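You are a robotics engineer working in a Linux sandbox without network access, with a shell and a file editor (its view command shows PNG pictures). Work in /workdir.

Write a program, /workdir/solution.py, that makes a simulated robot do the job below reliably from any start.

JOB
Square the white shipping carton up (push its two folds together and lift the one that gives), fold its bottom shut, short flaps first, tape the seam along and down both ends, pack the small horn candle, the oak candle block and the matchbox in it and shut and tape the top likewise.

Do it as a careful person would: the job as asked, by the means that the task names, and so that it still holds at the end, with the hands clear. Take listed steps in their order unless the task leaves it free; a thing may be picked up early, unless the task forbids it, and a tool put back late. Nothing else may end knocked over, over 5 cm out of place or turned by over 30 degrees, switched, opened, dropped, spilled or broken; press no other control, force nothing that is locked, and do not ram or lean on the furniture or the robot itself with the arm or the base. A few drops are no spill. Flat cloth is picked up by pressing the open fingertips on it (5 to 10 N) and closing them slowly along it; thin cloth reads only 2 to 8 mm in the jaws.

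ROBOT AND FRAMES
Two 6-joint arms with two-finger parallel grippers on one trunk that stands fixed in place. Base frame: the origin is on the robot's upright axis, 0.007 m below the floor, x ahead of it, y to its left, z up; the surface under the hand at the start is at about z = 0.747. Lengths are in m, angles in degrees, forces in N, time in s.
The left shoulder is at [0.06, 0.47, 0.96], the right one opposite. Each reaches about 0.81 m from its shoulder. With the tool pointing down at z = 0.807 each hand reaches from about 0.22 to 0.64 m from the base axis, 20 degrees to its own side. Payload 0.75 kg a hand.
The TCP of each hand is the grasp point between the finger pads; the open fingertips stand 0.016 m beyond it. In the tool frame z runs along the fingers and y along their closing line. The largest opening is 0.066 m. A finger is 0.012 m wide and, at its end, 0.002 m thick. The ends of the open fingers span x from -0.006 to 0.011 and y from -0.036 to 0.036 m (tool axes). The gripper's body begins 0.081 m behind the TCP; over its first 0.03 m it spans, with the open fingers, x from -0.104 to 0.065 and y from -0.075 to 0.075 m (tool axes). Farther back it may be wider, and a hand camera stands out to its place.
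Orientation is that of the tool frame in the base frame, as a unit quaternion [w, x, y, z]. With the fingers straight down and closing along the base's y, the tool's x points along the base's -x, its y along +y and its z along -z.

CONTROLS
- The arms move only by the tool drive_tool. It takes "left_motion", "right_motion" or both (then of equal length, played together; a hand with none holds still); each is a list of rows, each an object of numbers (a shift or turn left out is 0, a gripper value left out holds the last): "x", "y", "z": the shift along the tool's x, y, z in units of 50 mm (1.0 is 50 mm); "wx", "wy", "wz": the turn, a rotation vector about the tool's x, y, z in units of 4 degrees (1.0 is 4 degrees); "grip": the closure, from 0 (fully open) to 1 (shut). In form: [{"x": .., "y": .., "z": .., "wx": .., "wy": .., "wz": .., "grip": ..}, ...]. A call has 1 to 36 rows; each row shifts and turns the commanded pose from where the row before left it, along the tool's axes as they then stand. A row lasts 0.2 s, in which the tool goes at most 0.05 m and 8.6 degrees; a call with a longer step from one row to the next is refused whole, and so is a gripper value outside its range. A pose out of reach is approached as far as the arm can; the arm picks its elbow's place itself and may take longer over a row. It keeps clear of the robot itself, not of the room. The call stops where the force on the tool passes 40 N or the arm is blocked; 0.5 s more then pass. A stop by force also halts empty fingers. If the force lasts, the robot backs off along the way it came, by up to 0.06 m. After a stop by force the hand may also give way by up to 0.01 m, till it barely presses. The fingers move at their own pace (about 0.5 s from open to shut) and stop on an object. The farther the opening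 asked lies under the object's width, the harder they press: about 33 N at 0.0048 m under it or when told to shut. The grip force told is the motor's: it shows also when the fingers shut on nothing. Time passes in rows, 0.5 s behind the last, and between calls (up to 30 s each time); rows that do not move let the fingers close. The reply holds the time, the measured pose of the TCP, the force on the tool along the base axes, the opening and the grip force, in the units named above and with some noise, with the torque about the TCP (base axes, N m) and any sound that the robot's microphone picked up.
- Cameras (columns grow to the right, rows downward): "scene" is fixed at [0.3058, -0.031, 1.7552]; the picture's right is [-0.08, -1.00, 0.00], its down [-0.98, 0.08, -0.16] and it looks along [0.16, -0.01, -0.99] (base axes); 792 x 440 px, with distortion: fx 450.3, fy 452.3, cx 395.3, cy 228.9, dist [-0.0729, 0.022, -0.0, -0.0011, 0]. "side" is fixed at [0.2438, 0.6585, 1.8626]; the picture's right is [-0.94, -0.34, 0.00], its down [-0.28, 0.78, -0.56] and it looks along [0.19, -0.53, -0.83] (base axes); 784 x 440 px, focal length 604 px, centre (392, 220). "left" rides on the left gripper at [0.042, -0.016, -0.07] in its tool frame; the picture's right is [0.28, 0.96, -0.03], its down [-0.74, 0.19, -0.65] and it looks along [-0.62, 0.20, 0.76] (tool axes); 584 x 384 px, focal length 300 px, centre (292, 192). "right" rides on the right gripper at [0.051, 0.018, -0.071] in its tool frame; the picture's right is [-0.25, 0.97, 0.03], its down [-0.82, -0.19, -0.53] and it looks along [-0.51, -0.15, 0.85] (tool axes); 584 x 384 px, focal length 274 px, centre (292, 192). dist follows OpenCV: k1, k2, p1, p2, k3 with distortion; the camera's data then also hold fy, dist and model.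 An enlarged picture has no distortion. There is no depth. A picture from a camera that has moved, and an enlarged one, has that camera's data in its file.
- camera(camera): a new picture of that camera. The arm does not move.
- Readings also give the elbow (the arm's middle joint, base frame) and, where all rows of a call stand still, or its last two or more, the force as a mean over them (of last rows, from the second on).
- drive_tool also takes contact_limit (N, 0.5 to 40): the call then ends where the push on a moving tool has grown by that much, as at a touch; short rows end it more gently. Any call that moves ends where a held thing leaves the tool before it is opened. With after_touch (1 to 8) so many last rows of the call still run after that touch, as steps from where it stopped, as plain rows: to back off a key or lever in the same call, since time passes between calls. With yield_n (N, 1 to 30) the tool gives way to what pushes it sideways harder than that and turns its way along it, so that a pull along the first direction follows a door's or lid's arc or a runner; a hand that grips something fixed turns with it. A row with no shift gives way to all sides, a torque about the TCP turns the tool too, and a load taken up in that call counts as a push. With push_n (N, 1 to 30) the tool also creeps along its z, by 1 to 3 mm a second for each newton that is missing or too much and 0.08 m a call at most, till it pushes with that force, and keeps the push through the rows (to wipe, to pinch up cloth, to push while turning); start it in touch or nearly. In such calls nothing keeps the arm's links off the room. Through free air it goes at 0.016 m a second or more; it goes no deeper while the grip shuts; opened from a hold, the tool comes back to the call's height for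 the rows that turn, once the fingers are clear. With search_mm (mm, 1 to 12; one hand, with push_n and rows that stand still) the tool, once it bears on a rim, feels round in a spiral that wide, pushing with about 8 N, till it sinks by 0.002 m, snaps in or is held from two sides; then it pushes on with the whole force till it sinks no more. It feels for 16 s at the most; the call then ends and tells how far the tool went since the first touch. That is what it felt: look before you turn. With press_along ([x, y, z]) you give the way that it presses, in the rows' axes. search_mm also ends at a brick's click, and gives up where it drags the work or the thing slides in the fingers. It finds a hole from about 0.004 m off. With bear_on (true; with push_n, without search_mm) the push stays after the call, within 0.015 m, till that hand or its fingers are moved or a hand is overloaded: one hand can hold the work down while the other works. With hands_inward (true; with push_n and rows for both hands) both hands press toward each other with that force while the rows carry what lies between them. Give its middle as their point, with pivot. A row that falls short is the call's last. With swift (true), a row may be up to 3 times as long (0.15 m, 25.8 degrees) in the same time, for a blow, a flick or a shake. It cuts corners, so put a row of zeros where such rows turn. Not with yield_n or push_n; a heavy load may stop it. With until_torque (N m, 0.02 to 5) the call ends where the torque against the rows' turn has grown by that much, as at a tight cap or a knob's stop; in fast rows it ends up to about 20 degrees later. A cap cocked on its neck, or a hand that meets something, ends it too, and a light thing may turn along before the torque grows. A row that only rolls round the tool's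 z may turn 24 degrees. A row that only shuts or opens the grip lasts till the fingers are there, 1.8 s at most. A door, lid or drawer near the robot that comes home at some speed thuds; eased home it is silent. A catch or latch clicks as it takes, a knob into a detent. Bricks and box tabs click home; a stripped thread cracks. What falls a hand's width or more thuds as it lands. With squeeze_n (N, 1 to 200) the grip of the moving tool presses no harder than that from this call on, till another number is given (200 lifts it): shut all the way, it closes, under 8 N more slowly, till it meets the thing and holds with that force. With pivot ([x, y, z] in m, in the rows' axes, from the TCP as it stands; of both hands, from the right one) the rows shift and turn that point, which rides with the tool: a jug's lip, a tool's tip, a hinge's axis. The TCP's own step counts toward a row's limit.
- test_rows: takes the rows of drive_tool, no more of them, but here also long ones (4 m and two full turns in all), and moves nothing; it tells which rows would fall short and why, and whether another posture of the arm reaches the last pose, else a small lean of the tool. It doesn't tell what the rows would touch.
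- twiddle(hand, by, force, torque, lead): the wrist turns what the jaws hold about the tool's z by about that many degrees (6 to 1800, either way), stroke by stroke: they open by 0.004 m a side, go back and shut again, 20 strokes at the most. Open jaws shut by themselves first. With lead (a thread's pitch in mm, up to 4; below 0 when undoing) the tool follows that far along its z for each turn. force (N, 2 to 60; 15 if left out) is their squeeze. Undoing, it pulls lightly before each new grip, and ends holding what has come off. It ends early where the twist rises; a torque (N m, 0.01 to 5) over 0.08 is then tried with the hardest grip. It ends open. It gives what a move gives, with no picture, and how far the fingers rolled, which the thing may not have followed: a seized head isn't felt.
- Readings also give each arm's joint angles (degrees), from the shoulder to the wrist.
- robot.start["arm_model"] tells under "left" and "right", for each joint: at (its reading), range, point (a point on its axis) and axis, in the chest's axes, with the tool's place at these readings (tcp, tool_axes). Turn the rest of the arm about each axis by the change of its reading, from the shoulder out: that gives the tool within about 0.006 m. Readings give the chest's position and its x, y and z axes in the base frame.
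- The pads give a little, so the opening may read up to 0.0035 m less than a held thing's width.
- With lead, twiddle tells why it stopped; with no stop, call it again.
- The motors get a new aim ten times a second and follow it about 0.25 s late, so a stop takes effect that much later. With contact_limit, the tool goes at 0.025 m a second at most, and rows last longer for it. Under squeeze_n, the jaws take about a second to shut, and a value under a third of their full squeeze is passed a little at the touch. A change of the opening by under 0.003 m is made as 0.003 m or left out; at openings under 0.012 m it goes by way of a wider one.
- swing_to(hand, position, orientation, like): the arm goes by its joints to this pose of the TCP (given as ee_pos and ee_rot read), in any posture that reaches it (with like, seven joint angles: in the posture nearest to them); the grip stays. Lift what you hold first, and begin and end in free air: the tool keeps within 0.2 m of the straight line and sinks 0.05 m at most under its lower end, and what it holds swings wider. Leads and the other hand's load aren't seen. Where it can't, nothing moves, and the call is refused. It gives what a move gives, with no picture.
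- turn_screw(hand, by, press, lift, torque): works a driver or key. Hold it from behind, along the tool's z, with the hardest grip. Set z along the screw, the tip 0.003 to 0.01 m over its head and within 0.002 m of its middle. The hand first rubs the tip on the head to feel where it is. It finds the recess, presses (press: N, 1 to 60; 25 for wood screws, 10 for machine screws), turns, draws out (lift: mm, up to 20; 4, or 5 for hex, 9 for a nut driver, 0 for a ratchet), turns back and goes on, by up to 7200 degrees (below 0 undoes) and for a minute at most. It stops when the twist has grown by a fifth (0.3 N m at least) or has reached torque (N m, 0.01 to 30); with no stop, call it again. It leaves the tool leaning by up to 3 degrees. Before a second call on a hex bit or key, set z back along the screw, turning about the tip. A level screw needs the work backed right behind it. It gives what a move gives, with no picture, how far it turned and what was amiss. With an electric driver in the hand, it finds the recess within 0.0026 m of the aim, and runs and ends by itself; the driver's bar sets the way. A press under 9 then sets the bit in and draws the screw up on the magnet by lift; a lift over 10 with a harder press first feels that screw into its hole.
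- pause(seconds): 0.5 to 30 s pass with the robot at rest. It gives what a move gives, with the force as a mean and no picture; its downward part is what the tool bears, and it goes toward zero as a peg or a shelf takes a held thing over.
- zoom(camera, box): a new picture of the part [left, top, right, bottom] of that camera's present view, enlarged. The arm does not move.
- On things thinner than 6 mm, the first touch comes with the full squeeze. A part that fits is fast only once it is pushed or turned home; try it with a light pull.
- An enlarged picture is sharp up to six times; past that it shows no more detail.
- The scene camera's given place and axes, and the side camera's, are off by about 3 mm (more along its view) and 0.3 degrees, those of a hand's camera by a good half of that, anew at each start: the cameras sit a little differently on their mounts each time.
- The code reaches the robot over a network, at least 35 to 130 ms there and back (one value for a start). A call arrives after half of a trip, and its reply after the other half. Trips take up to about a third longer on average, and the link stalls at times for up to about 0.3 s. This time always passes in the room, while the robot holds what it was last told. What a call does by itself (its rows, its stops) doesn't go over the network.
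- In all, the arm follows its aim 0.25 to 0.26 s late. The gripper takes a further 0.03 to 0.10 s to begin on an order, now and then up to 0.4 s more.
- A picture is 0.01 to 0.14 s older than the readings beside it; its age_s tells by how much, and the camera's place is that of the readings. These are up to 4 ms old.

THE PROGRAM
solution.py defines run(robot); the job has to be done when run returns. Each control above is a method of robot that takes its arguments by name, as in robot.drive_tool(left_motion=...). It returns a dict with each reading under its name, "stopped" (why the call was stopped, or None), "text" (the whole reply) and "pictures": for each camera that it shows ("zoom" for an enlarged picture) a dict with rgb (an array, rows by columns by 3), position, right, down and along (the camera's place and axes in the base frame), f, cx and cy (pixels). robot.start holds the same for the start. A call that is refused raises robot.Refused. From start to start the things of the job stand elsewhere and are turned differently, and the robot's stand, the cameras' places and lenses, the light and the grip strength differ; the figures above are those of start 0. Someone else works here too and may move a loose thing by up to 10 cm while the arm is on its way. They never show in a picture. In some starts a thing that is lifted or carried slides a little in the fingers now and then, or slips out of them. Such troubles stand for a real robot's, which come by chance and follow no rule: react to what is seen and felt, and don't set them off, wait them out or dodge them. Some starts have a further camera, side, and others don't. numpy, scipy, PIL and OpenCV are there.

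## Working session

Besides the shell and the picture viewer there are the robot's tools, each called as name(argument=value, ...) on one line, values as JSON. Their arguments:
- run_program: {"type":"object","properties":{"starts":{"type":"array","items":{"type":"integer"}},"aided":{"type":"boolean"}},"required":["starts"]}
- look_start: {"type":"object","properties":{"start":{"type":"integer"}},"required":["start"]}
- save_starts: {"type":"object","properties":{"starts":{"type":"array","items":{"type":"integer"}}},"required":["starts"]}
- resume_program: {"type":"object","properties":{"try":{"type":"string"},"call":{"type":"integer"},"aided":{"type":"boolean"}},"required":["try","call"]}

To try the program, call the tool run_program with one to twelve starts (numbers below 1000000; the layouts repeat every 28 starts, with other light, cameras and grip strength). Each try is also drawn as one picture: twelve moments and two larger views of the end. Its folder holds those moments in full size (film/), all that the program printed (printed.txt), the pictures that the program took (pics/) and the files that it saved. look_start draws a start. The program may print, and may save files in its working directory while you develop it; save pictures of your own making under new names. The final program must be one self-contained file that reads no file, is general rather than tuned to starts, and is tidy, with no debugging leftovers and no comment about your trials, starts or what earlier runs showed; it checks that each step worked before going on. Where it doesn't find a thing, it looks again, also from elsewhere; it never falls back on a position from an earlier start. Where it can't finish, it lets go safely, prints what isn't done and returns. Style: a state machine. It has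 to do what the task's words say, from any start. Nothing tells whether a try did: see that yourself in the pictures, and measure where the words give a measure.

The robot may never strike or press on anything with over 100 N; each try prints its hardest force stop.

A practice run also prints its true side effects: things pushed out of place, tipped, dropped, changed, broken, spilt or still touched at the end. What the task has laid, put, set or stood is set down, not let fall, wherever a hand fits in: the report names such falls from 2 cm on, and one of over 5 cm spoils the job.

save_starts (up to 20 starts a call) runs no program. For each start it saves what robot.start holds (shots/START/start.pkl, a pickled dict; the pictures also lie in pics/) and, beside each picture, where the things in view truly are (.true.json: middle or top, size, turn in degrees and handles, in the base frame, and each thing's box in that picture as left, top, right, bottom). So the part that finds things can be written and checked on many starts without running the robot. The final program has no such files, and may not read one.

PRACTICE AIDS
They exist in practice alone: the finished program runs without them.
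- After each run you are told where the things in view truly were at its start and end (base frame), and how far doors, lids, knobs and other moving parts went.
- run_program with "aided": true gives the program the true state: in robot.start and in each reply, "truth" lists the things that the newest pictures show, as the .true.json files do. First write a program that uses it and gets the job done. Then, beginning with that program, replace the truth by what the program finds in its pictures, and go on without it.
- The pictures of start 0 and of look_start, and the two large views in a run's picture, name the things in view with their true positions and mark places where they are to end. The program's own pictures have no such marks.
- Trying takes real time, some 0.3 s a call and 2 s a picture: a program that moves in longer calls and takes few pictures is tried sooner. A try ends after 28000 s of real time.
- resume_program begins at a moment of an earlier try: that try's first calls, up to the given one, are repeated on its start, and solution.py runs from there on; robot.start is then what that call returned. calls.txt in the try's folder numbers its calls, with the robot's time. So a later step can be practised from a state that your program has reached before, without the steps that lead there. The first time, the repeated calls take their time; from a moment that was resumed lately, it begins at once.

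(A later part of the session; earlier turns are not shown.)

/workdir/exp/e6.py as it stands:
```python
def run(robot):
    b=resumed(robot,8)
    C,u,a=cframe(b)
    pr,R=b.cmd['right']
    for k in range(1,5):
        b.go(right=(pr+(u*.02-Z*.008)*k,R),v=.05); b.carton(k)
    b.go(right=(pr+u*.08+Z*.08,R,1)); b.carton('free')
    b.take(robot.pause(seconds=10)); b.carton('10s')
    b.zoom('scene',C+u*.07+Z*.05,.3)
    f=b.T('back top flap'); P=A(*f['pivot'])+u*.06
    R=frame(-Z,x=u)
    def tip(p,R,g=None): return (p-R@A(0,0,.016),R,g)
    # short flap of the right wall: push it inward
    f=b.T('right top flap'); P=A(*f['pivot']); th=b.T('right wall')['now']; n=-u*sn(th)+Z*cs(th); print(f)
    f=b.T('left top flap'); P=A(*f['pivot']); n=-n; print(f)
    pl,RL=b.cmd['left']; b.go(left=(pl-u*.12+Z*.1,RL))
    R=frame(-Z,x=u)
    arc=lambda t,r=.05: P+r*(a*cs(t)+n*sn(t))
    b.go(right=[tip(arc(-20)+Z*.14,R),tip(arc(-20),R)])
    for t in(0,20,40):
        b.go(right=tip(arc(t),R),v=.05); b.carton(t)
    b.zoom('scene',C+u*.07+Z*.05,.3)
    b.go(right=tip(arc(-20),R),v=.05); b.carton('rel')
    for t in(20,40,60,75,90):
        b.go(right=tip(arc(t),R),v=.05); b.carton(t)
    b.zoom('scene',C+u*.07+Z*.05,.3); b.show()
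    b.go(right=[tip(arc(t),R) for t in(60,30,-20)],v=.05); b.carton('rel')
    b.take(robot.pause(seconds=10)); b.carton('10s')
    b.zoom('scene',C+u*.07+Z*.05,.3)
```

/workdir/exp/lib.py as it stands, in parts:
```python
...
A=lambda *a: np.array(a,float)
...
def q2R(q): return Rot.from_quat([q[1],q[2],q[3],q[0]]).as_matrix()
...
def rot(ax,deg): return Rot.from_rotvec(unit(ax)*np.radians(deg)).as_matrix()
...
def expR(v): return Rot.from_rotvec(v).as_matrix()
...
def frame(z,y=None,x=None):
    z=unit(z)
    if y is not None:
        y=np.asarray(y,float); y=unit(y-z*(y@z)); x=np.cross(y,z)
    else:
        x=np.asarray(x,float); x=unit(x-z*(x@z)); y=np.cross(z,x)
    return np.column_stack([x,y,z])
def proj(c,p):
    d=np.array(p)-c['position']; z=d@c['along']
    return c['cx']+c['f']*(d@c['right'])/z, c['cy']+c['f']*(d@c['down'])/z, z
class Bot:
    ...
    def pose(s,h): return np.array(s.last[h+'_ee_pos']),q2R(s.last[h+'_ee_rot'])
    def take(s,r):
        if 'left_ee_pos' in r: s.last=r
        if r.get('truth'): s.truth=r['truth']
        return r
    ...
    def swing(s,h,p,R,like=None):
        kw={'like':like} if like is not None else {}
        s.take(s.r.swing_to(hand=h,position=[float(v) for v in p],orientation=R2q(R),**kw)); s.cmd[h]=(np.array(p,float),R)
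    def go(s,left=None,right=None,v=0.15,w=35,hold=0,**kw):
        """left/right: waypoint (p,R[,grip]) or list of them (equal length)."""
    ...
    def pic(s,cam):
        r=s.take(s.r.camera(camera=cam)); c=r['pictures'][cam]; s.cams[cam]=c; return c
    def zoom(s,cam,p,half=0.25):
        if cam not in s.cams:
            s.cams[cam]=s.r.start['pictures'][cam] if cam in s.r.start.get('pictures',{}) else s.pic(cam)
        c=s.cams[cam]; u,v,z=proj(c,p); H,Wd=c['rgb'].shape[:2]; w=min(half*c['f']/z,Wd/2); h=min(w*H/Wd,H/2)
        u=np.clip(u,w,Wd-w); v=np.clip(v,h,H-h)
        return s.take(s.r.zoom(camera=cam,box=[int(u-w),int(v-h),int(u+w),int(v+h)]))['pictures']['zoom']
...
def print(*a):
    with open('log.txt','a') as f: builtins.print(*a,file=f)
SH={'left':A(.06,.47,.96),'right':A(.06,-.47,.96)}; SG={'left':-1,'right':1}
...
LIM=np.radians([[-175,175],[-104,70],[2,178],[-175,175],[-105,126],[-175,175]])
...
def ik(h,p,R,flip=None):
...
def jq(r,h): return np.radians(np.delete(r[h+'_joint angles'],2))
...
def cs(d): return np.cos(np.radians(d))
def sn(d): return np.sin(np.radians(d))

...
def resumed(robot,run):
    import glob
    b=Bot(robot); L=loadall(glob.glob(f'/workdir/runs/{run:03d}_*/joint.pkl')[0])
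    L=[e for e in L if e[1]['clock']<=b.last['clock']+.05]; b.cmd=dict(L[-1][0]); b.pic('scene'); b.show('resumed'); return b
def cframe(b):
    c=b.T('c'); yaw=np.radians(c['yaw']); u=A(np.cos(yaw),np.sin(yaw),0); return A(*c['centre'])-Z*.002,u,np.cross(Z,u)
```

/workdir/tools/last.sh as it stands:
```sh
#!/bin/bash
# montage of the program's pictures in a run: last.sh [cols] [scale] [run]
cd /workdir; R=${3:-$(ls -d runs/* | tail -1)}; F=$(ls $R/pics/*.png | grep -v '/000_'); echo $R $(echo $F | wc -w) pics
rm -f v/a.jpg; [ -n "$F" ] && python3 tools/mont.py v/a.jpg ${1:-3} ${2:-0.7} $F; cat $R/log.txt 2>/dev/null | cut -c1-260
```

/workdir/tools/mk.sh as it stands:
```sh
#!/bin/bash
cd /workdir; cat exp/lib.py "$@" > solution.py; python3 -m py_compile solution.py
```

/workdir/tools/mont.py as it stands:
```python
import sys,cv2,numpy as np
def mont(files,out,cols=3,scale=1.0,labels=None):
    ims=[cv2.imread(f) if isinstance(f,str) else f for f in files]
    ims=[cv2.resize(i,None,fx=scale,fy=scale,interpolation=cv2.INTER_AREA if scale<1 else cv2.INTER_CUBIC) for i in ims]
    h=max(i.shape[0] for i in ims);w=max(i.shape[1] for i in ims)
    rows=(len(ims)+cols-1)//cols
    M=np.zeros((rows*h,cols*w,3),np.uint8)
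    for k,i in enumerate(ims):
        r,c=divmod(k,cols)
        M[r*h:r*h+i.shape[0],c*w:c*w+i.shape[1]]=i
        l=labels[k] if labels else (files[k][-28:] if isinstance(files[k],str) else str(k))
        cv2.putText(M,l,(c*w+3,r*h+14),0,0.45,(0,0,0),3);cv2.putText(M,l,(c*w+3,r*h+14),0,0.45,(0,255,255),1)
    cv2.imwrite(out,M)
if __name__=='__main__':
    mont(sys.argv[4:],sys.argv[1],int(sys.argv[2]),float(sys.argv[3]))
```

```bash
cd /workdir; tools/last.sh 3 0.7
```

```text
runs/009_start24 6 pics
[resumed] t=39.4 stop=None
   l p=[0.4308 0.0204 0.7848] err=[11.4  8.2  5.6] rerr=[-0.2 -0.6  1.3] F=[-2.1, 4.7, 4.8] w=0.0532 g=0.1
   r p=[ 0.406  -0.2932  0.8944] err=[ 3.8 -1.6  3. ] rerr=[ 0.  -0.7 -0.5] F=[5.5, 0.2, 2.0] w=0.0528 g=0.1
   2.13 times; it has an f, cx and cy of its own
  <1> c=[0.431, -0.1, 0.75] yaw=-93.0 tilt=0 bbf=0 btf=0 bw=154 fbf=0 ftf=0 lbf=0 ltf=0 lw=26 rbf=-0 rtf=-0 rw=26 
  <2> c=[0.431, -0.1, 0.75] yaw=-93.0 tilt=0 bbf=0 btf=0 bw=154 fbf=0 ftf=0 lbf=0 ltf=0 lw=26 rbf=-0 rtf=-0 rw=26 
  <3> c=[0.431, -0.1, 0.75] yaw=-93.0 tilt=0 bbf=0 btf=0 bw=154 fbf=0 ftf=0 lbf=0 ltf=0 lw=26 rbf=-0 rtf=-0 rw=26 
  <4> c=[0.431, -0.1, 0.75] yaw=-93.0 tilt=0 bbf=0 btf=0 bw=154 fbf=0 ftf=0 lbf=0 ltf=0 lw=26 rbf=-0 rtf=-0 rw=26 
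  <free> c=[0.431, -0.1, 0.75] yaw=-93.0 tilt=0 bbf=0 btf=0 bw=154 fbf=0 ftf=0 lbf=0 ltf=0 lw=26 rbf=-0 rtf=-0 rw=26 
  <10s> c=[0.431, -0.1, 0.75] yaw=-93.0 tilt=0 bbf=0 btf=0 bw=154 fbf=0 ftf=0 lbf=0 ltf=0 lw=26 rbf=-0 rtf=-0 rw=26 
{'name': 'white shipping carton right top flap', 'centre': [0.506, -0.282, 0.783], 'handles': [[0.535, -0.284, 0.783]], 'moves': 'turns', 'axis': [-0.05, -0.9, 0.44], 'pivot': [0.468, -0.28, 0.783], 'now': -0.1, 'shut_open': [90.0, 0.0]}
{'name': 'white shipping carton left top flap', 'centre': [0.519, -0.061, 0.787], 'handles': [[0.548, -0.063, 0.787]], 'moves': 'turns', 'axis': [0.05, 0.9, -0.44], 'pivot': [0.48, -0.059, 0.787], 'now': 0.0, 'shut_open': [90.0, 0.0]}
  <0> c=[0.431, -0.099, 0.75] yaw=-93.0 tilt=0 bbf=0 btf=0 bw=155 ftf=0 lbf=0 ltf=0 lw=25 rtf=-0 rw=25 
  <20> c=[0.431, -0.099, 0.75] yaw=-93.0 tilt=0 bbf=0 btf=0 bw=155 ftf=0 lbf=0 ltf=0 lw=25 rtf=-0 rw=25 
  <40> c=[0.431, -0.099, 0.75] yaw=-93.0 tilt=0 bbf=0 btf=0 bw=155 ftf=0 lbf=0 ltf=0 lw=25 rtf=-0 rw=25 
  <rel> c=[0.431, -0.099, 0.75] yaw=-93.0 tilt=0 bbf=0 btf=0 bw=155 ftf=0 lbf=0 ltf=0 lw=25 rtf=-0 rw=25 
  <20> c=[0.431, -0.099, 0.75] yaw=-93.0 tilt=0 bbf=0 btf=0 bw=155 ftf=0 lbf=0 ltf=0 lw=25 rtf=-0 rw=25 
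  <40> c=[0.431, -0.099, 0.75] yaw=-93.0 tilt=0 bbf=0 btf=0 bw=155 ftf=0 lbf=0 ltf=0 lw=25 rtf=-0 rw=25 
  <60> c=[0.431, -0.099, 0.75] yaw=-93.0 tilt=0 bbf=0 btf=0 bw=155 ftf=0 lbf=0 ltf=0 lw=25 rtf=-0 rw=25 
  <75> c=[0.431, -0.099, 0.75] yaw=-93.0 tilt=0 bbf=0 btf=0 bw=155 fbf=0 ftf=0 lbf=0 ltf=0 lw=25 rtf=-0 rw=25 
  <90> c=[0.431, -0.099, 0.75] yaw=-93.0 tilt=0 bbf=0 btf=0 bw=155 fbf=0 ftf=0 lbf=0 ltf=0 lw=25 rtf=-0 rw=25 
[] t=72.9 stop=None
   l p=[0.4264 0.13   0.8746] err=[ 0.8 -2.  -4.6] rerr=[-0.1  0.4  0.2] F=[8.9, -7.3, -2.7] w=0.0528 g=0.2
   r p=[ 0.4609 -0.1265  0.8863] err=[-18.  -45.6 128.2] rerr=[4.1 0.5 0.2] F=[12.6, 9.9, -2.0] w=0.0 g=24.6
   stops so far: 1
  <rel> c=[0.431, -0.099, 0.75] yaw=-93.0 tilt=0 bbf=0 btf=0 bw=155 ftf=0 lbf=0 ltf=0 lw=25 rtf=-0 rw=25 
  <10s> c=[0.431, -0.099, 0.75] yaw=-93.0 tilt=0 bbf=0 btf=0 bw=155 ftf=0 lbf=0 ltf=0 lw=25 rtf=-0 rw=25 
```

View /workdir/v/a.jpg

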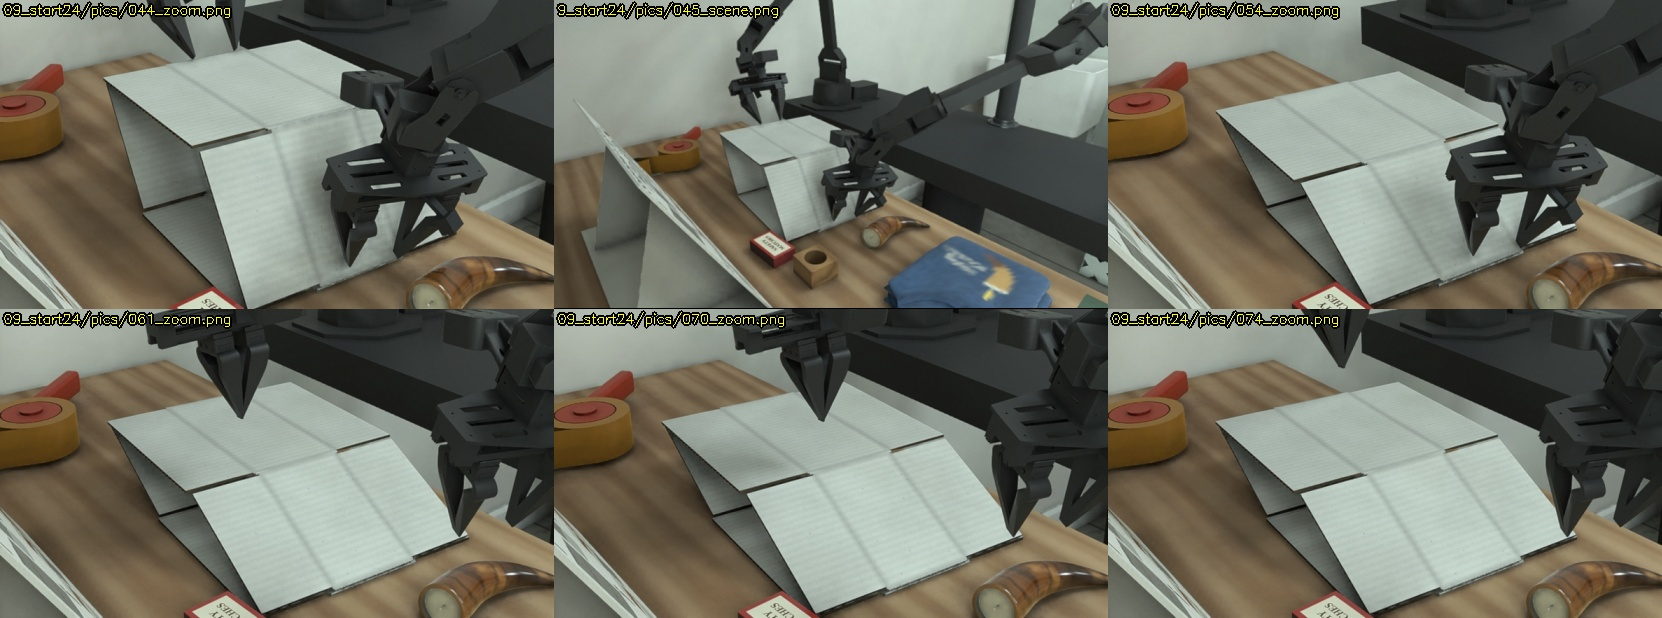

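```bash
cd /workdir
cat >> exp/lib.py <<'E'
def reach_ok(h,p,R,m=3):
    q=ik(h,p,R); return q is not None and np.all(q>LIM[:,0]+np.radians(m)) and np.all(q<LIM[:,1]-np.radians(m)) and q[2]>np.radians(28)
E
cat > exp/e7.py <<'E'
def run(robot):
    b=Bot(robot); rng=np.random.default_rng(1)
    C,u,a=cframe(b); M=C+u*.075; data=[]
    park={'left':A(.3,.45,1.05),'right':A(.25,-.6,1.05)}; D=frame(-Z,y=Y)
    b.go(left=(park['left'],D),right=(park['right'],D))
    for c in('scene','side'):
        if c in robot.start['pictures']: data.append((c,b.zoom(c,M,.3),None))
    for h in SH:
        n=0
        while n<22:
            t=rng.uniform(0,75); az=rng.uniform(-20,110)*SG[h]; z=A(sn(t)*cs(az),sn(t)*sn(az),-cs(t))
            R=frame(z,x=-A(cs(az),sn(az),.3))@rot(Z,rng.uniform(-170,170))
            d=R@A(-sn(24),0,cs(24))
            if d[2]>-.55: continue
            p=M-d*rng.uniform(.27,.4)-R@A(.05,0,-.07)
            if not reach_ok(h,p,R) or p[2]<C[2]+.11 or (p-R[:,2]*.2)[2]<.98 or p[0]>M[0]+.08: continue
            try: b.swing(h,p,R)
            except robot.Refused as e: print(e); continue
            b.take(robot.pause(seconds=.5))
            c=b.pic(h); n+=1
            data.append((h,c,{k:v for k,v in b.last.items() if k not in('pictures','text')},b.cmd[h]))
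        b.swing(h,park[h],D)
    pickle.dump((data,b.truth,robot.start['arm_model']),open('cal.pkl','wb'))
E
tools/mk.sh exp/e7.py
```

```text
(no output)
```

run_program(starts=[44,72,39], aided=true)

```text
start 44: the program ran to its end; ended at 169 s after 137 calls; force stops 1, the hardest at 42 N; side effects: none; picture: runs/010_start44/film.png
truly, at the start (base frame, m): white shipping carton middle [0.413, -0.041, 0.749], turned -86.0 degrees; small horn candle middle [0.347, 0.204, 0.761], turned 101.0 degrees; white shipping carton inside top [0.369, -0.044, 0.826], turned -86.0 degrees; oak candle block middle [0.468, 0.191, 0.767], turned 91.0 degrees; matchbox middle [0.601, 0.223, 0.758], turned -92.0 degrees; white shipping carton front bottom flap middle [0.325, -0.047, 0.749], turned to 0.0 degrees (shut 90.0, open 0.0); white shipping carton left bottom flap middle [0.326, -0.012, 0.756], turned to 0.0 degrees (shut 90.0, open 0.0); white shipping carton left wall middle [0.411, -0.006, 0.756], turned to 2.0 degrees (shut 90.0, open 0.0); white shipping carton back bottom flap middle [0.334, -0.197, 0.759], turned to 0.0 degrees (shut 90.0, open 0.0); white shipping carton back wall middle [0.423, -0.191, 0.759], turned to 178.0 degrees (shut 90.0, open 0.0); white shipping carton left top flap middle [0.496, -0.001, 0.756], turned to 0.0 degrees (shut 90.0, open 0.0); white shipping carton front top flap middle [0.502, -0.036, 0.749], turned to 0.0 degrees (shut 90.0, open 0.0); white shipping carton back top flap middle [0.512, -0.185, 0.759], turned to 0.0 degrees (shut 90.0, open 0.0); folded blue t-shirt middle [0.406, 0.388, 0.779], turned -87.0 degrees; folded blue t-shirt middle [0.416, 0.392, 0.758], turned -90.0 degrees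; red tape gun middle [0.469, -0.413, 0.777], turned 24.0 degrees
truly, at the end (base frame, m): white shipping carton middle [0.413, -0.041, 0.749], turned -86.0 degrees; small horn candle middle [0.347, 0.204, 0.761], turned 101.0 degrees; white shipping carton inside top [0.369, -0.044, 0.826], turned -86.0 degrees; oak candle block middle [0.468, 0.191, 0.767], turned 91.0 degrees; matchbox middle [0.601, 0.223, 0.758], turned -92.0 degrees; folded blue t-shirt middle [0.406, 0.388, 0.779], turned -87.0 degrees; folded blue t-shirt middle [0.416, 0.392, 0.758], turned -90.0 degrees; red tape gun middle [0.469, -0.413, 0.777], turned 24.0 degrees; white shipping carton right bottom flap middle [0.341, -0.232, 0.752], turned to -0.0 degrees (shut 90.0, open 0.0)
truly, parts that move: white shipping carton front bottom flap turns from 90 (shut) to 0 (open) degrees: 0 at the start, 0 to 0 on the way, 0 at the end; white shipping carton left bottom flap turns from 90 (shut) to 0 (open) degrees: 0 at the start, 0 to 0 on the way, 0 at the end; white shipping carton left wall turns from 90 (shut) to 0 (open) degrees: 2 at the start, 2 to 2 on the way, 2 at the end; white shipping carton back bottom flap turns from 90 (shut) to 0 (open) degrees: 0 at the start, 0 to 0 on the way, 0 at the end; white shipping carton back wall turns from 90 (shut) to 0 (open) degrees: 178 at the start, 178 to 178 on the way, 178 at the end; white shipping carton left top flap turns from 90 (shut) to 0 (open) degrees: 0 at the start, 0 to 0 on the way, 0 at the end; white shipping carton front top flap turns from 90 (shut) to 0 (open) degrees: 0 at the start, 0 to 0 on the way, 0 at the end; white shipping carton back top flap turns from 90 (shut) to 0 (open) degrees: 0 at the start, 0 to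 0 on the way, 0 at the end

start 72: the program ran to its end; ended at 171 s after 137 calls; force stops 2, the hardest at 51 N; side effects: none; picture: runs/010_start72/film.png
truly, at the start (base frame, m): white shipping carton middle [0.413, -0.042, 0.749], turned -86.0 degrees; small horn candle middle [0.347, 0.204, 0.761], turned 101.0 degrees; white shipping carton inside top [0.369, -0.044, 0.826], turned -86.0 degrees; oak candle block middle [0.468, 0.191, 0.767], turned 91.0 degrees; matchbox middle [0.601, 0.223, 0.758], turned -92.0 degrees; white shipping carton left bottom flap middle [0.326, -0.012, 0.756], turned to 0.0 degrees (shut 90.0, open 0.0); white shipping carton front bottom flap middle [0.325, -0.047, 0.749], turned to 0.0 degrees (shut 90.0, open 0.0); folded blue t-shirt middle [0.407, 0.388, 0.779], turned -87.0 degrees; white shipping carton back bottom flap middle [0.334, -0.197, 0.759], turned to 0.0 degrees (shut 90.0, open 0.0); white shipping carton left wall middle [0.411, -0.007, 0.756], turned to 2.0 degrees (shut 90.0, open 0.0); folded blue t-shirt middle [0.417, 0.392, 0.758], turned -90.0 degrees; white shipping carton back wall middle [0.423, -0.191, 0.759], turned to 178.0 degrees (shut 90.0, open 0.0); white shipping carton left top flap middle [0.496, -0.001, 0.756], turned to 0.0 degrees (shut 90.0, open 0.0); white shipping carton front top flap middle [0.502, -0.036, 0.749], turned to 0.0 degrees (shut 90.0, open 0.0); white shipping carton back top flap middle [0.512, -0.185, 0.759], turned to 0.0 degrees (shut 90.0, open 0.0)
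truly, at the end (base frame, m): white shipping carton middle [0.413, -0.042, 0.749], turned -86.0 degrees; small horn candle middle [0.347, 0.204, 0.761], turned 101.0 degrees; white shipping carton inside top [0.369, -0.044, 0.826], turned -86.0 degrees; oak candle block middle [0.468, 0.191, 0.767], turned 91.0 degrees; matchbox middle [0.601, 0.223, 0.758], turned -92.0 degrees; folded blue t-shirt middle [0.407, 0.388, 0.779], turned -87.0 degrees; folded blue t-shirt middle [0.417, 0.392, 0.758], turned -90.0 degrees; red tape gun middle [0.469, -0.413, 0.777], turned 24.0 degrees; white shipping carton right bottom flap middle [0.341, -0.232, 0.752], turned to -0.0 degrees (shut 90.0, open 0.0)
truly, parts that move: white shipping carton left bottom flap turns from 90 (shut) to 0 (open) degrees: 0 at the start, 0 to 0 on the way, 0 at the end; white shipping carton front bottom flap turns from 90 (shut) to 0 (open) degrees: 0 at the start, 0 to 0 on the way, 0 at the end; white shipping carton back bottom flap turns from 90 (shut) to 0 (open) degrees: 0 at the start, 0 to 0 on the way, 0 at the end; white shipping carton left wall turns from 90 (shut) to 0 (open) degrees: 2 at the start, 2 to 2 on the way, 2 at the end; white shipping carton back wall turns from 90 (shut) to 0 (open) degrees: 178 at the start, 178 to 178 on the way, 178 at the end; white shipping carton left top flap turns from 90 (shut) to 0 (open) degrees: 0 at the start, 0 to 0 on the way, 0 at the end; white shipping carton front top flap turns from 90 (shut) to 0 (open) degrees: 0 at the start, 0 to 0 on the way, 0 at the end; white shipping carton back top flap turns from 90 (shut) to 0 (open) degrees: 0 at the start, 0 to 0 on the way, 0 at the end

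start 39: the program ran to its end; ended at 175 s after 137 calls; force stops 0; side effects: none; picture: runs/010_start39/film.png
truly, at the start (base frame, m): white shipping carton middle [0.387, -0.065, 0.74], turned -86.0 degrees; small horn candle middle [0.344, 0.174, 0.752], turned 117.0 degrees; white shipping carton inside top [0.343, -0.068, 0.816], turned -86.0 degrees; oak candle block middle [0.553, -0.077, 0.755], turned -87.0 degrees; matchbox middle [0.551, 0.133, 0.749], turned -3.0 degrees; white shipping carton front bottom flap middle [0.299, -0.07, 0.74], turned to 0.0 degrees (shut 90.0, open 0.0); white shipping carton left bottom flap middle [0.301, -0.035, 0.746], turned to 0.0 degrees (shut 90.0, open 0.0); white shipping carton back bottom flap middle [0.308, -0.22, 0.749], turned to 0.0 degrees (shut 90.0, open 0.0); white shipping carton back wall middle [0.397, -0.215, 0.749], turned to 178.0 degrees (shut 90.0, open 0.0); white shipping carton left wall middle [0.385, -0.03, 0.746], turned to 2.0 degrees (shut 90.0, open 0.0); white shipping carton front top flap middle [0.476, -0.06, 0.74], turned to 0.0 degrees (shut 90.0, open 0.0); white shipping carton left top flap middle [0.47, -0.025, 0.746], turned to 0.0 degrees (shut 90.0, open 0.0); white shipping carton back top flap middle [0.485, -0.209, 0.749], turned to 0.0 degrees (shut 90.0, open 0.0); folded blue t-shirt middle [0.396, 0.364, 0.769], turned -88.0 degrees; folded blue t-shirt middle [0.406, 0.368, 0.748], turned -90.0 degrees; red tape gun middle [0.524, -0.424, 0.767], turned 7.0 degrees
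truly, at the end (base frame, m): white shipping carton middle [0.387, -0.065, 0.74], turned -86.0 degrees; small horn candle middle [0.344, 0.174, 0.752], turned 117.0 degrees; white shipping carton inside top [0.343, -0.068, 0.816], turned -86.0 degrees; oak candle block middle [0.553, -0.077, 0.755], turned -87.0 degrees; matchbox middle [0.551, 0.133, 0.749], turned -3.0 degrees; folded blue t-shirt middle [0.396, 0.364, 0.769], turned -88.0 degrees; folded blue t-shirt middle [0.406, 0.368, 0.748], turned -90.0 degrees; red tape gun middle [0.524, -0.424, 0.767], turned 7.0 degrees
truly, parts that move: white shipping carton front bottom flap turns from 90 (shut) to 0 (open) degrees: 0 at the start, 0 to 0 on the way, 0 at the end; white shipping carton left bottom flap turns from 90 (shut) to 0 (open) degrees: 0 at the start, 0 to 0 on the way, 0 at the end; white shipping carton back bottom flap turns from 90 (shut) to 0 (open) degrees: 0 at the start, 0 to 0 on the way, 0 at the end; white shipping carton back wall turns from 90 (shut) to 0 (open) degrees: 178 at the start, 178 to 178 on the way, 178 at the end; white shipping carton left wall turns from 90 (shut) to 0 (open) degrees: 2 at the start, 2 to 2 on the way, 2 at the end; white shipping carton front top flap turns from 90 (shut) to 0 (open) degrees: 0 at the start, 0 to 0 on the way, 0 at the end; white shipping carton left top flap turns from 90 (shut) to 0 (open) degrees: 0 at the start, 0 to 0 on the way, 0 at the end; white shipping carton back top flap turns from 90 (shut) to 0 (open) degrees: 0 at the start, 0 to 0 on the way, 0 at the end
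```

```bash
cd /workdir; tools/last.sh 8 0.3
```

```text
runs/010_start72 46 pics
STOPPED stopped in row 18 (right hand): the force on the tool passed its limit at 44 N (the readings are from after the stop); the commanded pose is now the measured one
```

View /workdir/v/a.jpg

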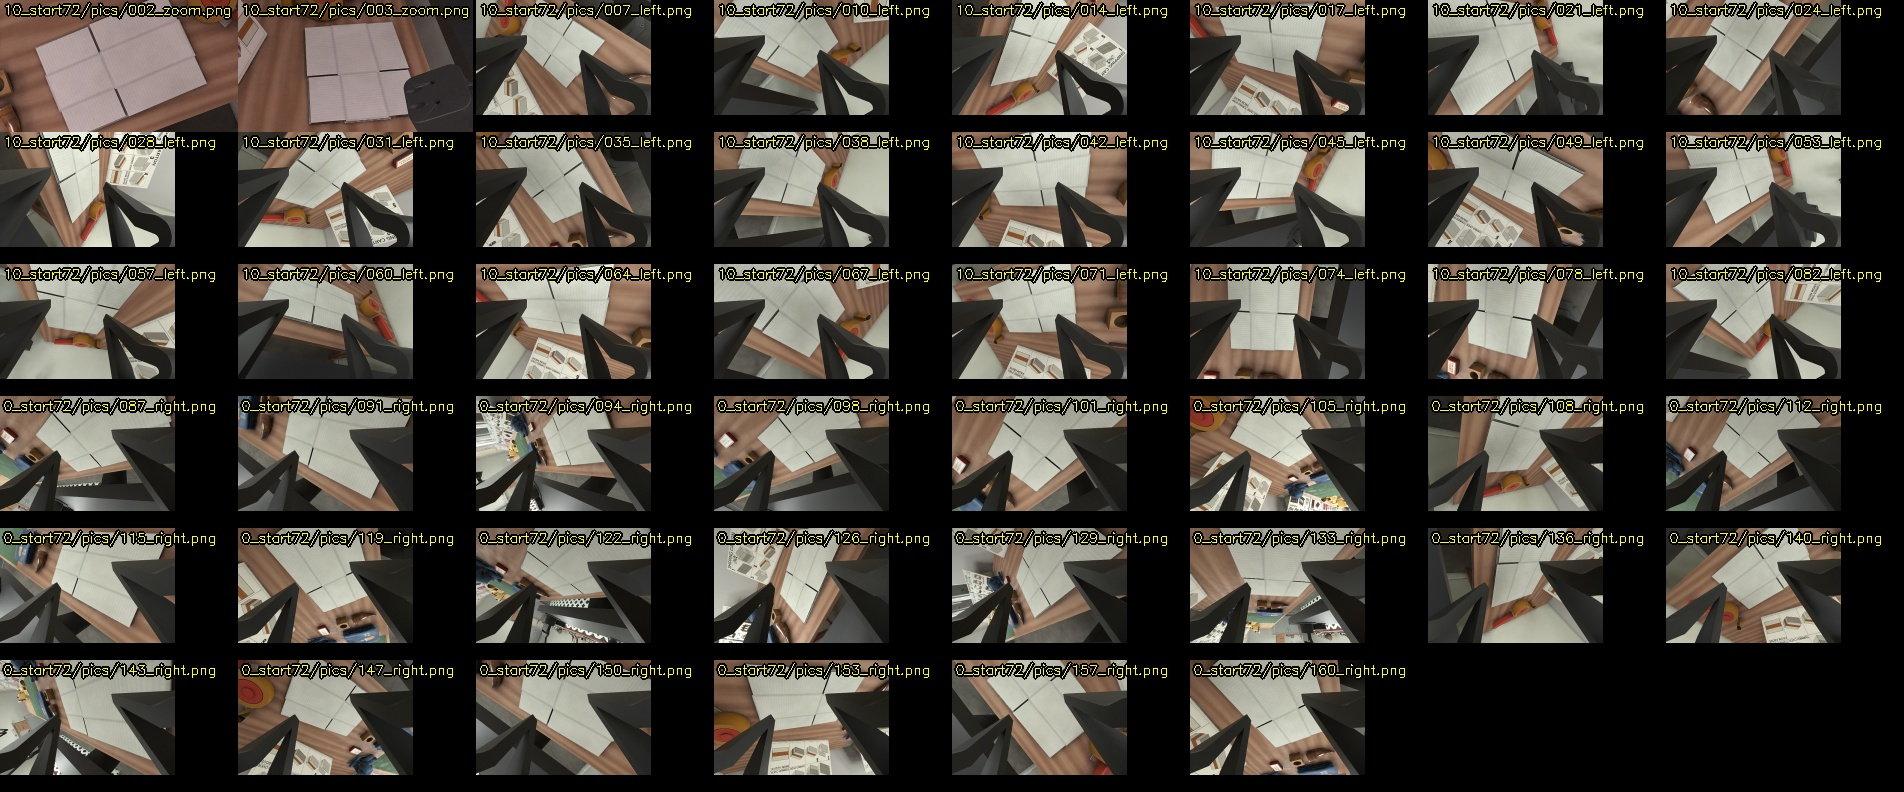

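```bash
cd /workdir
cat > tools/rect.py <<'E'
import sys; sys.path.insert(0,'/workdir/exp')
from lib import *
from builtins import print
import cv2
def P2(c,P):
    d=P-c['position']; z=d@c['along']; x=d@c['right']/z; y=d@c['down']/z
    if 'dist' in c:
        k=c['dist']; r2=x*x+y*y; g=1+k[0]*r2+k[1]*r2*r2
        x,y=x*g+2*k[2]*x*y+k[3]*(r2+2*x*x),y*g+k[2]*(r2+2*y*y)+2*k[3]*x*y
    return np.stack([c['cx']+c['f']*x-.5,c['cy']+c.get('fy',c['f'])*y-.5],-1)
def rectify(c,O,e1,e2,r1,r2,res):
    g1,g2=np.meshgrid(np.arange(r1[0],r1[1],res),np.arange(r2[0],r2[1],res))
    uv=P2(c,O+g1[...,None]*e1+g2[...,None]*e2).astype(np.float32)
    return cv2.remap(c['rgb'],uv[...,0],uv[...,1],cv2.INTER_CUBIC)[...,::-1].copy()
def grid(im,r1,r2,res,step=.01):
    for v in np.arange(np.ceil(r1[0]/step)*step,r1[1],step):
        x=int(round((v-r1[0])/res))
        for w in np.arange(np.ceil(r2[0]/step)*step,r2[1],step):
            y=int(round((w-r2[0])/res)); cv2.circle(im,(x,y),2 if round(v/step)%5==0 and round(w/step)%5==0 else 0,(255,0,0),-1)
        if round(v/step)%5==0: cv2.putText(im,str(round(v*1e3)),(x-10,12),0,.4,(0,255,255))
    for w in np.arange(np.ceil(r2[0]/step)*step,r2[1],step):
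        if round(w/step)%5==0: cv2.putText(im,str(round(w*1e3)),(0,int((w-r2[0])/res)+4),0,.4,(0,255,255))
    return im
def loadpic(f):
    c={k:(np.array(v) if isinstance(v,list) else v) for k,v in json.load(open(f[:-4]+'.json')).items()}; c['rgb']=cv2.imread(f)[...,::-1].copy(); return c
def trueflat(tr):
    T={t['name'][22:]:t for t in tr if 'carton' in t['name']}
    L={'':(.11,0),'left wall':(.075,0),'back wall':(.26,0),'right wall':(.295,0)}
    for e,s in(('top',1),('bottom',-1)):
        L.update({f'front {e} flap':(.11,s*.089),f'back {e} flap':(.26,s*.089),f'left {e} flap':(.075,s*.085),f'right {e} flap':(.295,s*.085)})
    a=np.array([complex(*L[k]) for k in T if k in L]); b=np.array([complex(*T[k]['centre'][:2]) for k in T if k in L])
    r=np.sum((b-b.mean())*np.conj(a-a.mean())); r/=abs(r); o=b.mean()-r*a.mean()
    zs=[T[k]['centre'][2]-{'':.002,'f':.002,'l':.0086,'b':.0112,'r':.0046}[k[:1]] for k in T if k in L]
    u=A(r.real,r.imag,0); return A(o.real,o.imag,np.mean(zs)),u,np.cross(Z,u)
E
cat > /tmp/t.py <<'E'
import sys; sys.path.insert(0,'/workdir/tools')
from rect import *
data,tr,am=pickle.load(open('runs/010_start39/cal.pkl','rb'))
tr=sum([d[2]['truth'] for d in data[2:]],[])
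O,u,a=trueflat(tr); print(O,u)
r1,r2=(-.02,.39),(-.145,.145)
im=grid(rectify(data[0][1],O+Z*.012,u,-a,r1,r2,.0003),r1,r2,.0003)
cv2.imwrite('v/a.jpg',im)
E
python3 /tmp/t.py
```

```text
[0.3807 0.0448 0.7376] [ 0.0615 -0.9981  0.    ]
```

View /workdir/v/a.jpg

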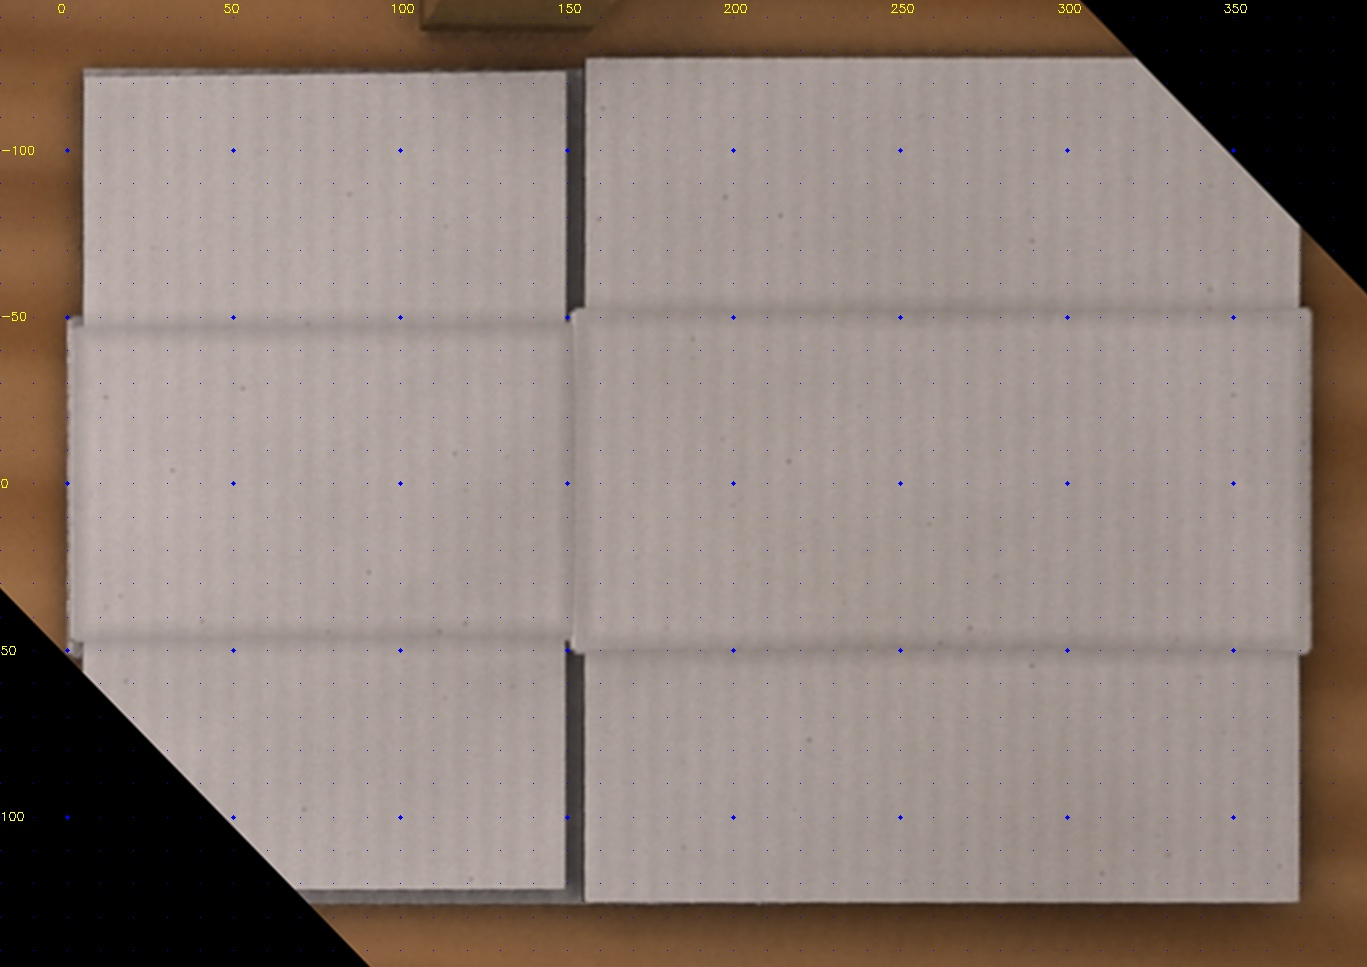

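```bash
cd /workdir
cat > tools/calfit.py <<'E'
import sys; sys.path.insert(0,'/workdir/tools')
from rect import *
from scipy.ndimage import map_coordinates as mc
from scipy.optimize import least_squares
def model():
    zt=lambda u:.008+min(u,.15)*.0349
    S=[]
    for s in(1,-1):
        S+=[((.153,s*.1265),(.367,s*.1265),(0,s),1),((.367,s*.053),(.367,s*.1265),(1,0),1),((.003,s*.053),(.003,s*.1225),(-1,0),1),((.003,s*.1225),(.147,s*.1225),(0,s),1),
            ((.147,s*.053),(.147,s*.1225),(1,0),0),((.153,s*.053),(.153,s*.1225),(-1,0),0)]
    P=[];N=[];K=[]
    for p,q,n,k in S:
        L=np.hypot(*np.subtract(p,q))
        for t in np.arange(.004,L-.003,.004)/L:
            w=np.add(p,t*np.subtract(q,p)); P.append([*w,zt(w[0])]); N.append([*n,0]); K.append(k)
    return np.array(P),np.array(N,float),np.array(K,bool)
def moved(c,x,ctr):
    R=expR(x[3:]); d=dict(c); d['position']=ctr+R@(c['position']-ctr)+x[:3]
    for k in('right','down','along'): d[k]=R@c[k]
    return d
def fit(c,tcp,P,N,K,fm,x0):
    im=cv2.GaussianBlur(c['rgb'].astype(np.float32),(0,0),.7); x=x0.copy()
    Pi=P.mean(0)+(P-P.mean(0))*.5; uv=P2(moved(c,x,tcp),Pi); ok=mc(fm,uv[:,::-1].T,order=0,cval=1)==0
    ref=np.median(np.stack([mc(im[...,k],uv[ok][:,::-1].T,order=1) for k in range(3)],1),0)
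    n=im/ref; W=np.clip(n.min(2)-(n.max(2)-n.min(2))*.5,0,1.1)
    T=np.cross(N,Z)
    for rng_ in(40,30,20,12,6,4,3,2.5):
        cc=moved(c,x,tcp); uv=P2(cc,P); t=P2(cc,P+T*.001)-uv; t/=np.linalg.norm(t,axis=1)[:,None]; nn=t[:,::-1]*[1,-1]
        nn*=np.sign(np.sum(nn*(P2(cc,P+N*.001)-uv),1))[:,None]
        s=np.arange(-rng_-1,rng_+1.01,.25); G=uv[:,None]+s[None,:,None]*nn[:,None]
        pr=mc(W,[G[...,1],G[...,0]],order=1); bad=mc(fm,[G[...,1],G[...,0]],order=0,cval=1)>0
        g=pr[:,:-6]-pr[:,6:]; g[bad[:,:-6]|bad[:,6:]]=0; j=g.argmax(1); ok=(g.max(1)>.12)&(j>0)&(j<g.shape[1]-1)&(K|(rng_<7))
        m=uv+s[j+3][:,None]*nn
        f=lambda x:np.r_[np.sum((P2(moved(c,x,tcp),P[ok])-m[ok])*nn[ok],1),(x-x0)*np.r_[[100]*3,[10]*3]*(rng_/3 if rng_>7 else .05)]
        r=least_squares(f,x,loss='cauchy',f_scale=max(.3,rng_/8),x_scale=[.001]*3+[.003]*3); x=r.x
    res=r.fun[:-6]; inl=np.abs(res)<.8; J=r.jac
    return x,inl.sum(),ok.sum(),np.sqrt(np.mean(res[inl]**2)),J.T@J
if __name__=='__main__':
  for run in sys.argv[1:]:
    data,tr,am=pickle.load(open(f'{run}/cal.pkl','rb')); data=[d for d in data if d[2]]
    O,u,a=trueflat(sum([d[2]['truth'] for d in data],[])); B=np.array([u,a,Z])
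    P,N,K=model(); P=O+P@B; N=N@B; out=[]
    for h in SH:
        D=[d for d in data if d[0]==h]
        fm=cv2.dilate((np.percentile([d[1]['rgb'].max(2)/np.percentile(d[1]['rgb'].max(2),90) for d in D],80,axis=0)<.5).astype(np.uint8),np.ones((9,9)))
        x0=np.zeros(6)
        for _,c,r,cmd in D:
            tcp=A(*r[h+'_ee_pos']); R=q2R(r[h+'_ee_rot'])
            x,ni,n,rms,Hs=fit(c,tcp,P,N,K,fm,np.r_[0,0,0,R@x0[3:]])
            if ni>.7*n: x0[3:]=R.T@x[3:]
            out.append((h,jq(r,h),tcp,R,x,ni,n,Hs,cmd))
            if run==sys.argv[1]: print(h[0],np.round(np.degrees(jq(r,h))),'dp',np.round(x[:3]*1e3,1),'rot(tool)',np.round(np.degrees(R.T@x[3:]),1),ni,n,round(rms,2))
    pickle.dump(out,open(f'{run}/fit.pkl','wb'))
E
python3 tools/calfit.py runs/010_start72 runs/010_start44 runs/010_start39
```

```text
l [44. 20. 82. 37. 63. 48.] dp [0.7 1.1 7.9] rot(tool) [2.6 1.5 0.2] 239 248 0.18
l [ 57.  38.  57.  -9.  66. -87.] dp [1.4 0.7 3.5] rot(tool) [-0.5 -2.2 -0.2] 228 228 0.18
l [ 85.  60.  30. -40.  99.  11.] dp [-1.6  4.3 -0.4] rot(tool) [3.1 0.7 1.2] 271 271 0.14
l [57. 26. 82. 13. 52. 35.] dp [-0.8  1.   5.1] rot(tool) [ 2.3  0.7 -0.6] 267 267 0.17
l [  52.   26.  110.  -24.  -15. -122.] dp [8.4 3.8 7.2] rot(tool) [ 0.3  1.6 -1.3] 202 203 0.2
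l [  72.   32.   68.  -26.   51. -167.] dp [-1.2  0.3  2.8] rot(tool) [-1.8  0.3 -0.9] 211 212 0.16
l [ 91.  39.  78. -58.  77.   4.] dp [ 0.4  6.  -1.6] rot(tool) [3.  0.3 0.2] 258 258 0.15
l [ 74.  32.  67. -20.  76.  22.] dp [-2.6  3.3  1.9] rot(tool) [2.8 0.7 0.2] 217 219 0.16
l [ 64.  39.  56.   3.  64. 102.] dp [-2.   0.3  6.8] rot(tool) [ 0.1  3.  -0.4] 210 211 0.19
l [ 65.  14. 109. -60.  26. -47.] dp [3.3 3.1 2.6] rot(tool) [ 0.4 -0.4 -1.5] 225 232 0.19
l [55. 49. 37. 12. 86. 32.] dp [-2.6  2.1  5.7] rot(tool) [2.9 0.9 0.9] 232 232 0.15
l [  49.   25.   79.    6.   45. -125.] dp [2.6 0.3 5.7] rot(tool) [-1.7 -0.6 -0.8] 222 223 0.16
l [ 72.  37.  73. -20.  50.  88.] dp [-2.9  2.4  2.4] rot(tool) [ 0.7  2.2 -0.9] 199 200 0.18
l [ 50.  12. 118. 125.   8.  88.] dp [7.5 4.4 5.4] rot(tool) [ 0.2  1.4 -1.5] 265 276 0.25
l [ 49.  34.  75.  14.  54. -46.] dp [2.1 1.2 4.4] rot(tool) [ 0.8 -2.  -0.5] 198 199 0.22
l [ 95.  46.  73. -72.  80. -50.] dp [ 2.2  4.5 -1. ] rot(tool) [ 2.1 -2.2  0.4] 233 233 0.13
l [63. 23. 92.  1. 40. 39.] dp [-0.7  1.7  3.8] rot(tool) [ 1.7  0.6 -1.1] 267 268 0.15
l [ 69.  48.  49. -31.  70. -68.] dp [0.3 1.8 1.2] rot(tool) [ 0.6 -2.3 -0.1] 200 202 0.18
l [48. 29. 66. 20. 76. 15.] dp [-0.7  1.2  6.2] rot(tool) [2.9 0.  0.5] 246 246 0.15
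l [ 56.  49.  32.  10.  75. 138.] dp [-2.2  0.   6.8] rot(tool) [-1.3  2.7  0.2] 174 180 0.24
l [ 69.  51.  37. -13.  69. 155.] dp [-3.  -0.3  3.3] rot(tool) [-1.9  1.8 -0.2] 170 170 0.19
l [ 67.  16. 105. -46.  34. -29.] dp [2.  3.6 2.3] rot(tool) [ 0.8 -0.5 -1.4] 228 229 0.23
r [  26.   22.   91.   21.   57. -150.] dp [-0.8  0.   2.4] rot(tool) [ 0.8 -0.4  0.6] 195 202 0.27
r [ 31.   3. 121.  41.  27. 140.] dp [ 0.1 -2.9  0.6] rot(tool) [0.2 0.5 1. ] 196 199 0.28
r [  4. -12. 138.  68.  40. 143.] dp [-0.6  1.1  0.6] rot(tool) [0.1 0.8 0.8] 237 238 0.24
r [  34.   23.   69.    3.   78. -133.] dp [-1.3  0.6  1.1] rot(tool) [ 0.8 -0.6  0.2] 218 219 0.28
r [ 50.  18.  92. -19.  61. -94.] dp [ 0.8  0.  -0.2] rot(tool) [-0.1 -1.3  0.4] 211 213 0.33
r [ 34. -11. 116.   4.  63. -34.] dp [2.5 0.7 1. ] rot(tool) [-1.2 -0.7  0.5] 203 203 0.2
r [ 73.  24.  93. -30.  63. 128.] dp [ 1.8 -4.6  1.3] rot(tool) [0.5 1.2 0.4] 154 154 0.15
r [  42.    8.   92.   -9.   64. -110.] dp [ 1.5  1.  -0.3] rot(tool) [-0.1 -1.3  0.5] 187 221 0.28
r [ 24.  -6. 133.  70.  28. 108.] dp [ 0.9 -2.9 -0.3] rot(tool) [-0.2  0.4  1. ] 273 276 0.3
r [ 38.  17.  85.  -1.  78. -48.] dp [1.5 0.1 0.3] rot(tool) [-0.9 -1.1  0.1] 189 192 0.28
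r [  16.   28.   94.   41.   59. -164.] dp [-8.4 96.  -8.7] rot(tool) [-3.9  4.2  2. ] 47 64 0.28
r [ 96.  15. 114. -56.  86.  -7.] dp [ 3.2 -4.1 -0.7] rot(tool) [-1.5 -0.7 -0.1] 271 275 0.22
r [  62.   -8.  154. -114.   34.   16.] dp [ 0.7 -4.1 -1.7] rot(tool) [-0.9 -0.2  0.9] 233 238 0.23
r [  19.   22.   99.   29.   57. -118.] dp [1.1 1.  2.7] rot(tool) [ 0.5 -0.8  0.6] 184 186 0.23
r [ 83.  28.  88. -37.  71. 149.] dp [ 2.3 -5.2  0.8] rot(tool) [0.9 0.9 0.3] 201 201 0.15
r [55. 17. 76.  1. 87. 68.] dp [ 3.2 -2.7  1.5] rot(tool) [-0.8  1.3  0. ] 218 218 0.22
r [ 14.  15. 126.  82.  40. 122.] dp [ 0.7 -1.7  1.8] rot(tool) [0.  0.7 0.8] 213 215 0.23
r [ 36.   6.  92.   5.  83. -20.] dp [3.5 0.2 1. ] rot(tool) [-1.5 -0.4  0.1] 212 218 0.24
r [ 32.  18.  92.  23.  55. 154.] dp [-0.8 -2.1  1.8] rot(tool) [0.6 0.7 0.6] 195 196 0.27
r [ 45.  -9. 128.   3.  42.  11.] dp [ 2.4 -1.6  0.9] rot(tool) [-1.1  0.1  0.8] 261 263 0.24
r [ 45.   0. 112.   9.  38. 142.] dp [ 1.3 -2.9  0. ] rot(tool) [0.5 0.4 1. ] 202 218 0.26
r [ 43.  18.  90.  -4.  70. -40.] dp [ 1.4 -0.   0.6] rot(tool) [-1.1 -1.   0.3] 169 173 0.26
```

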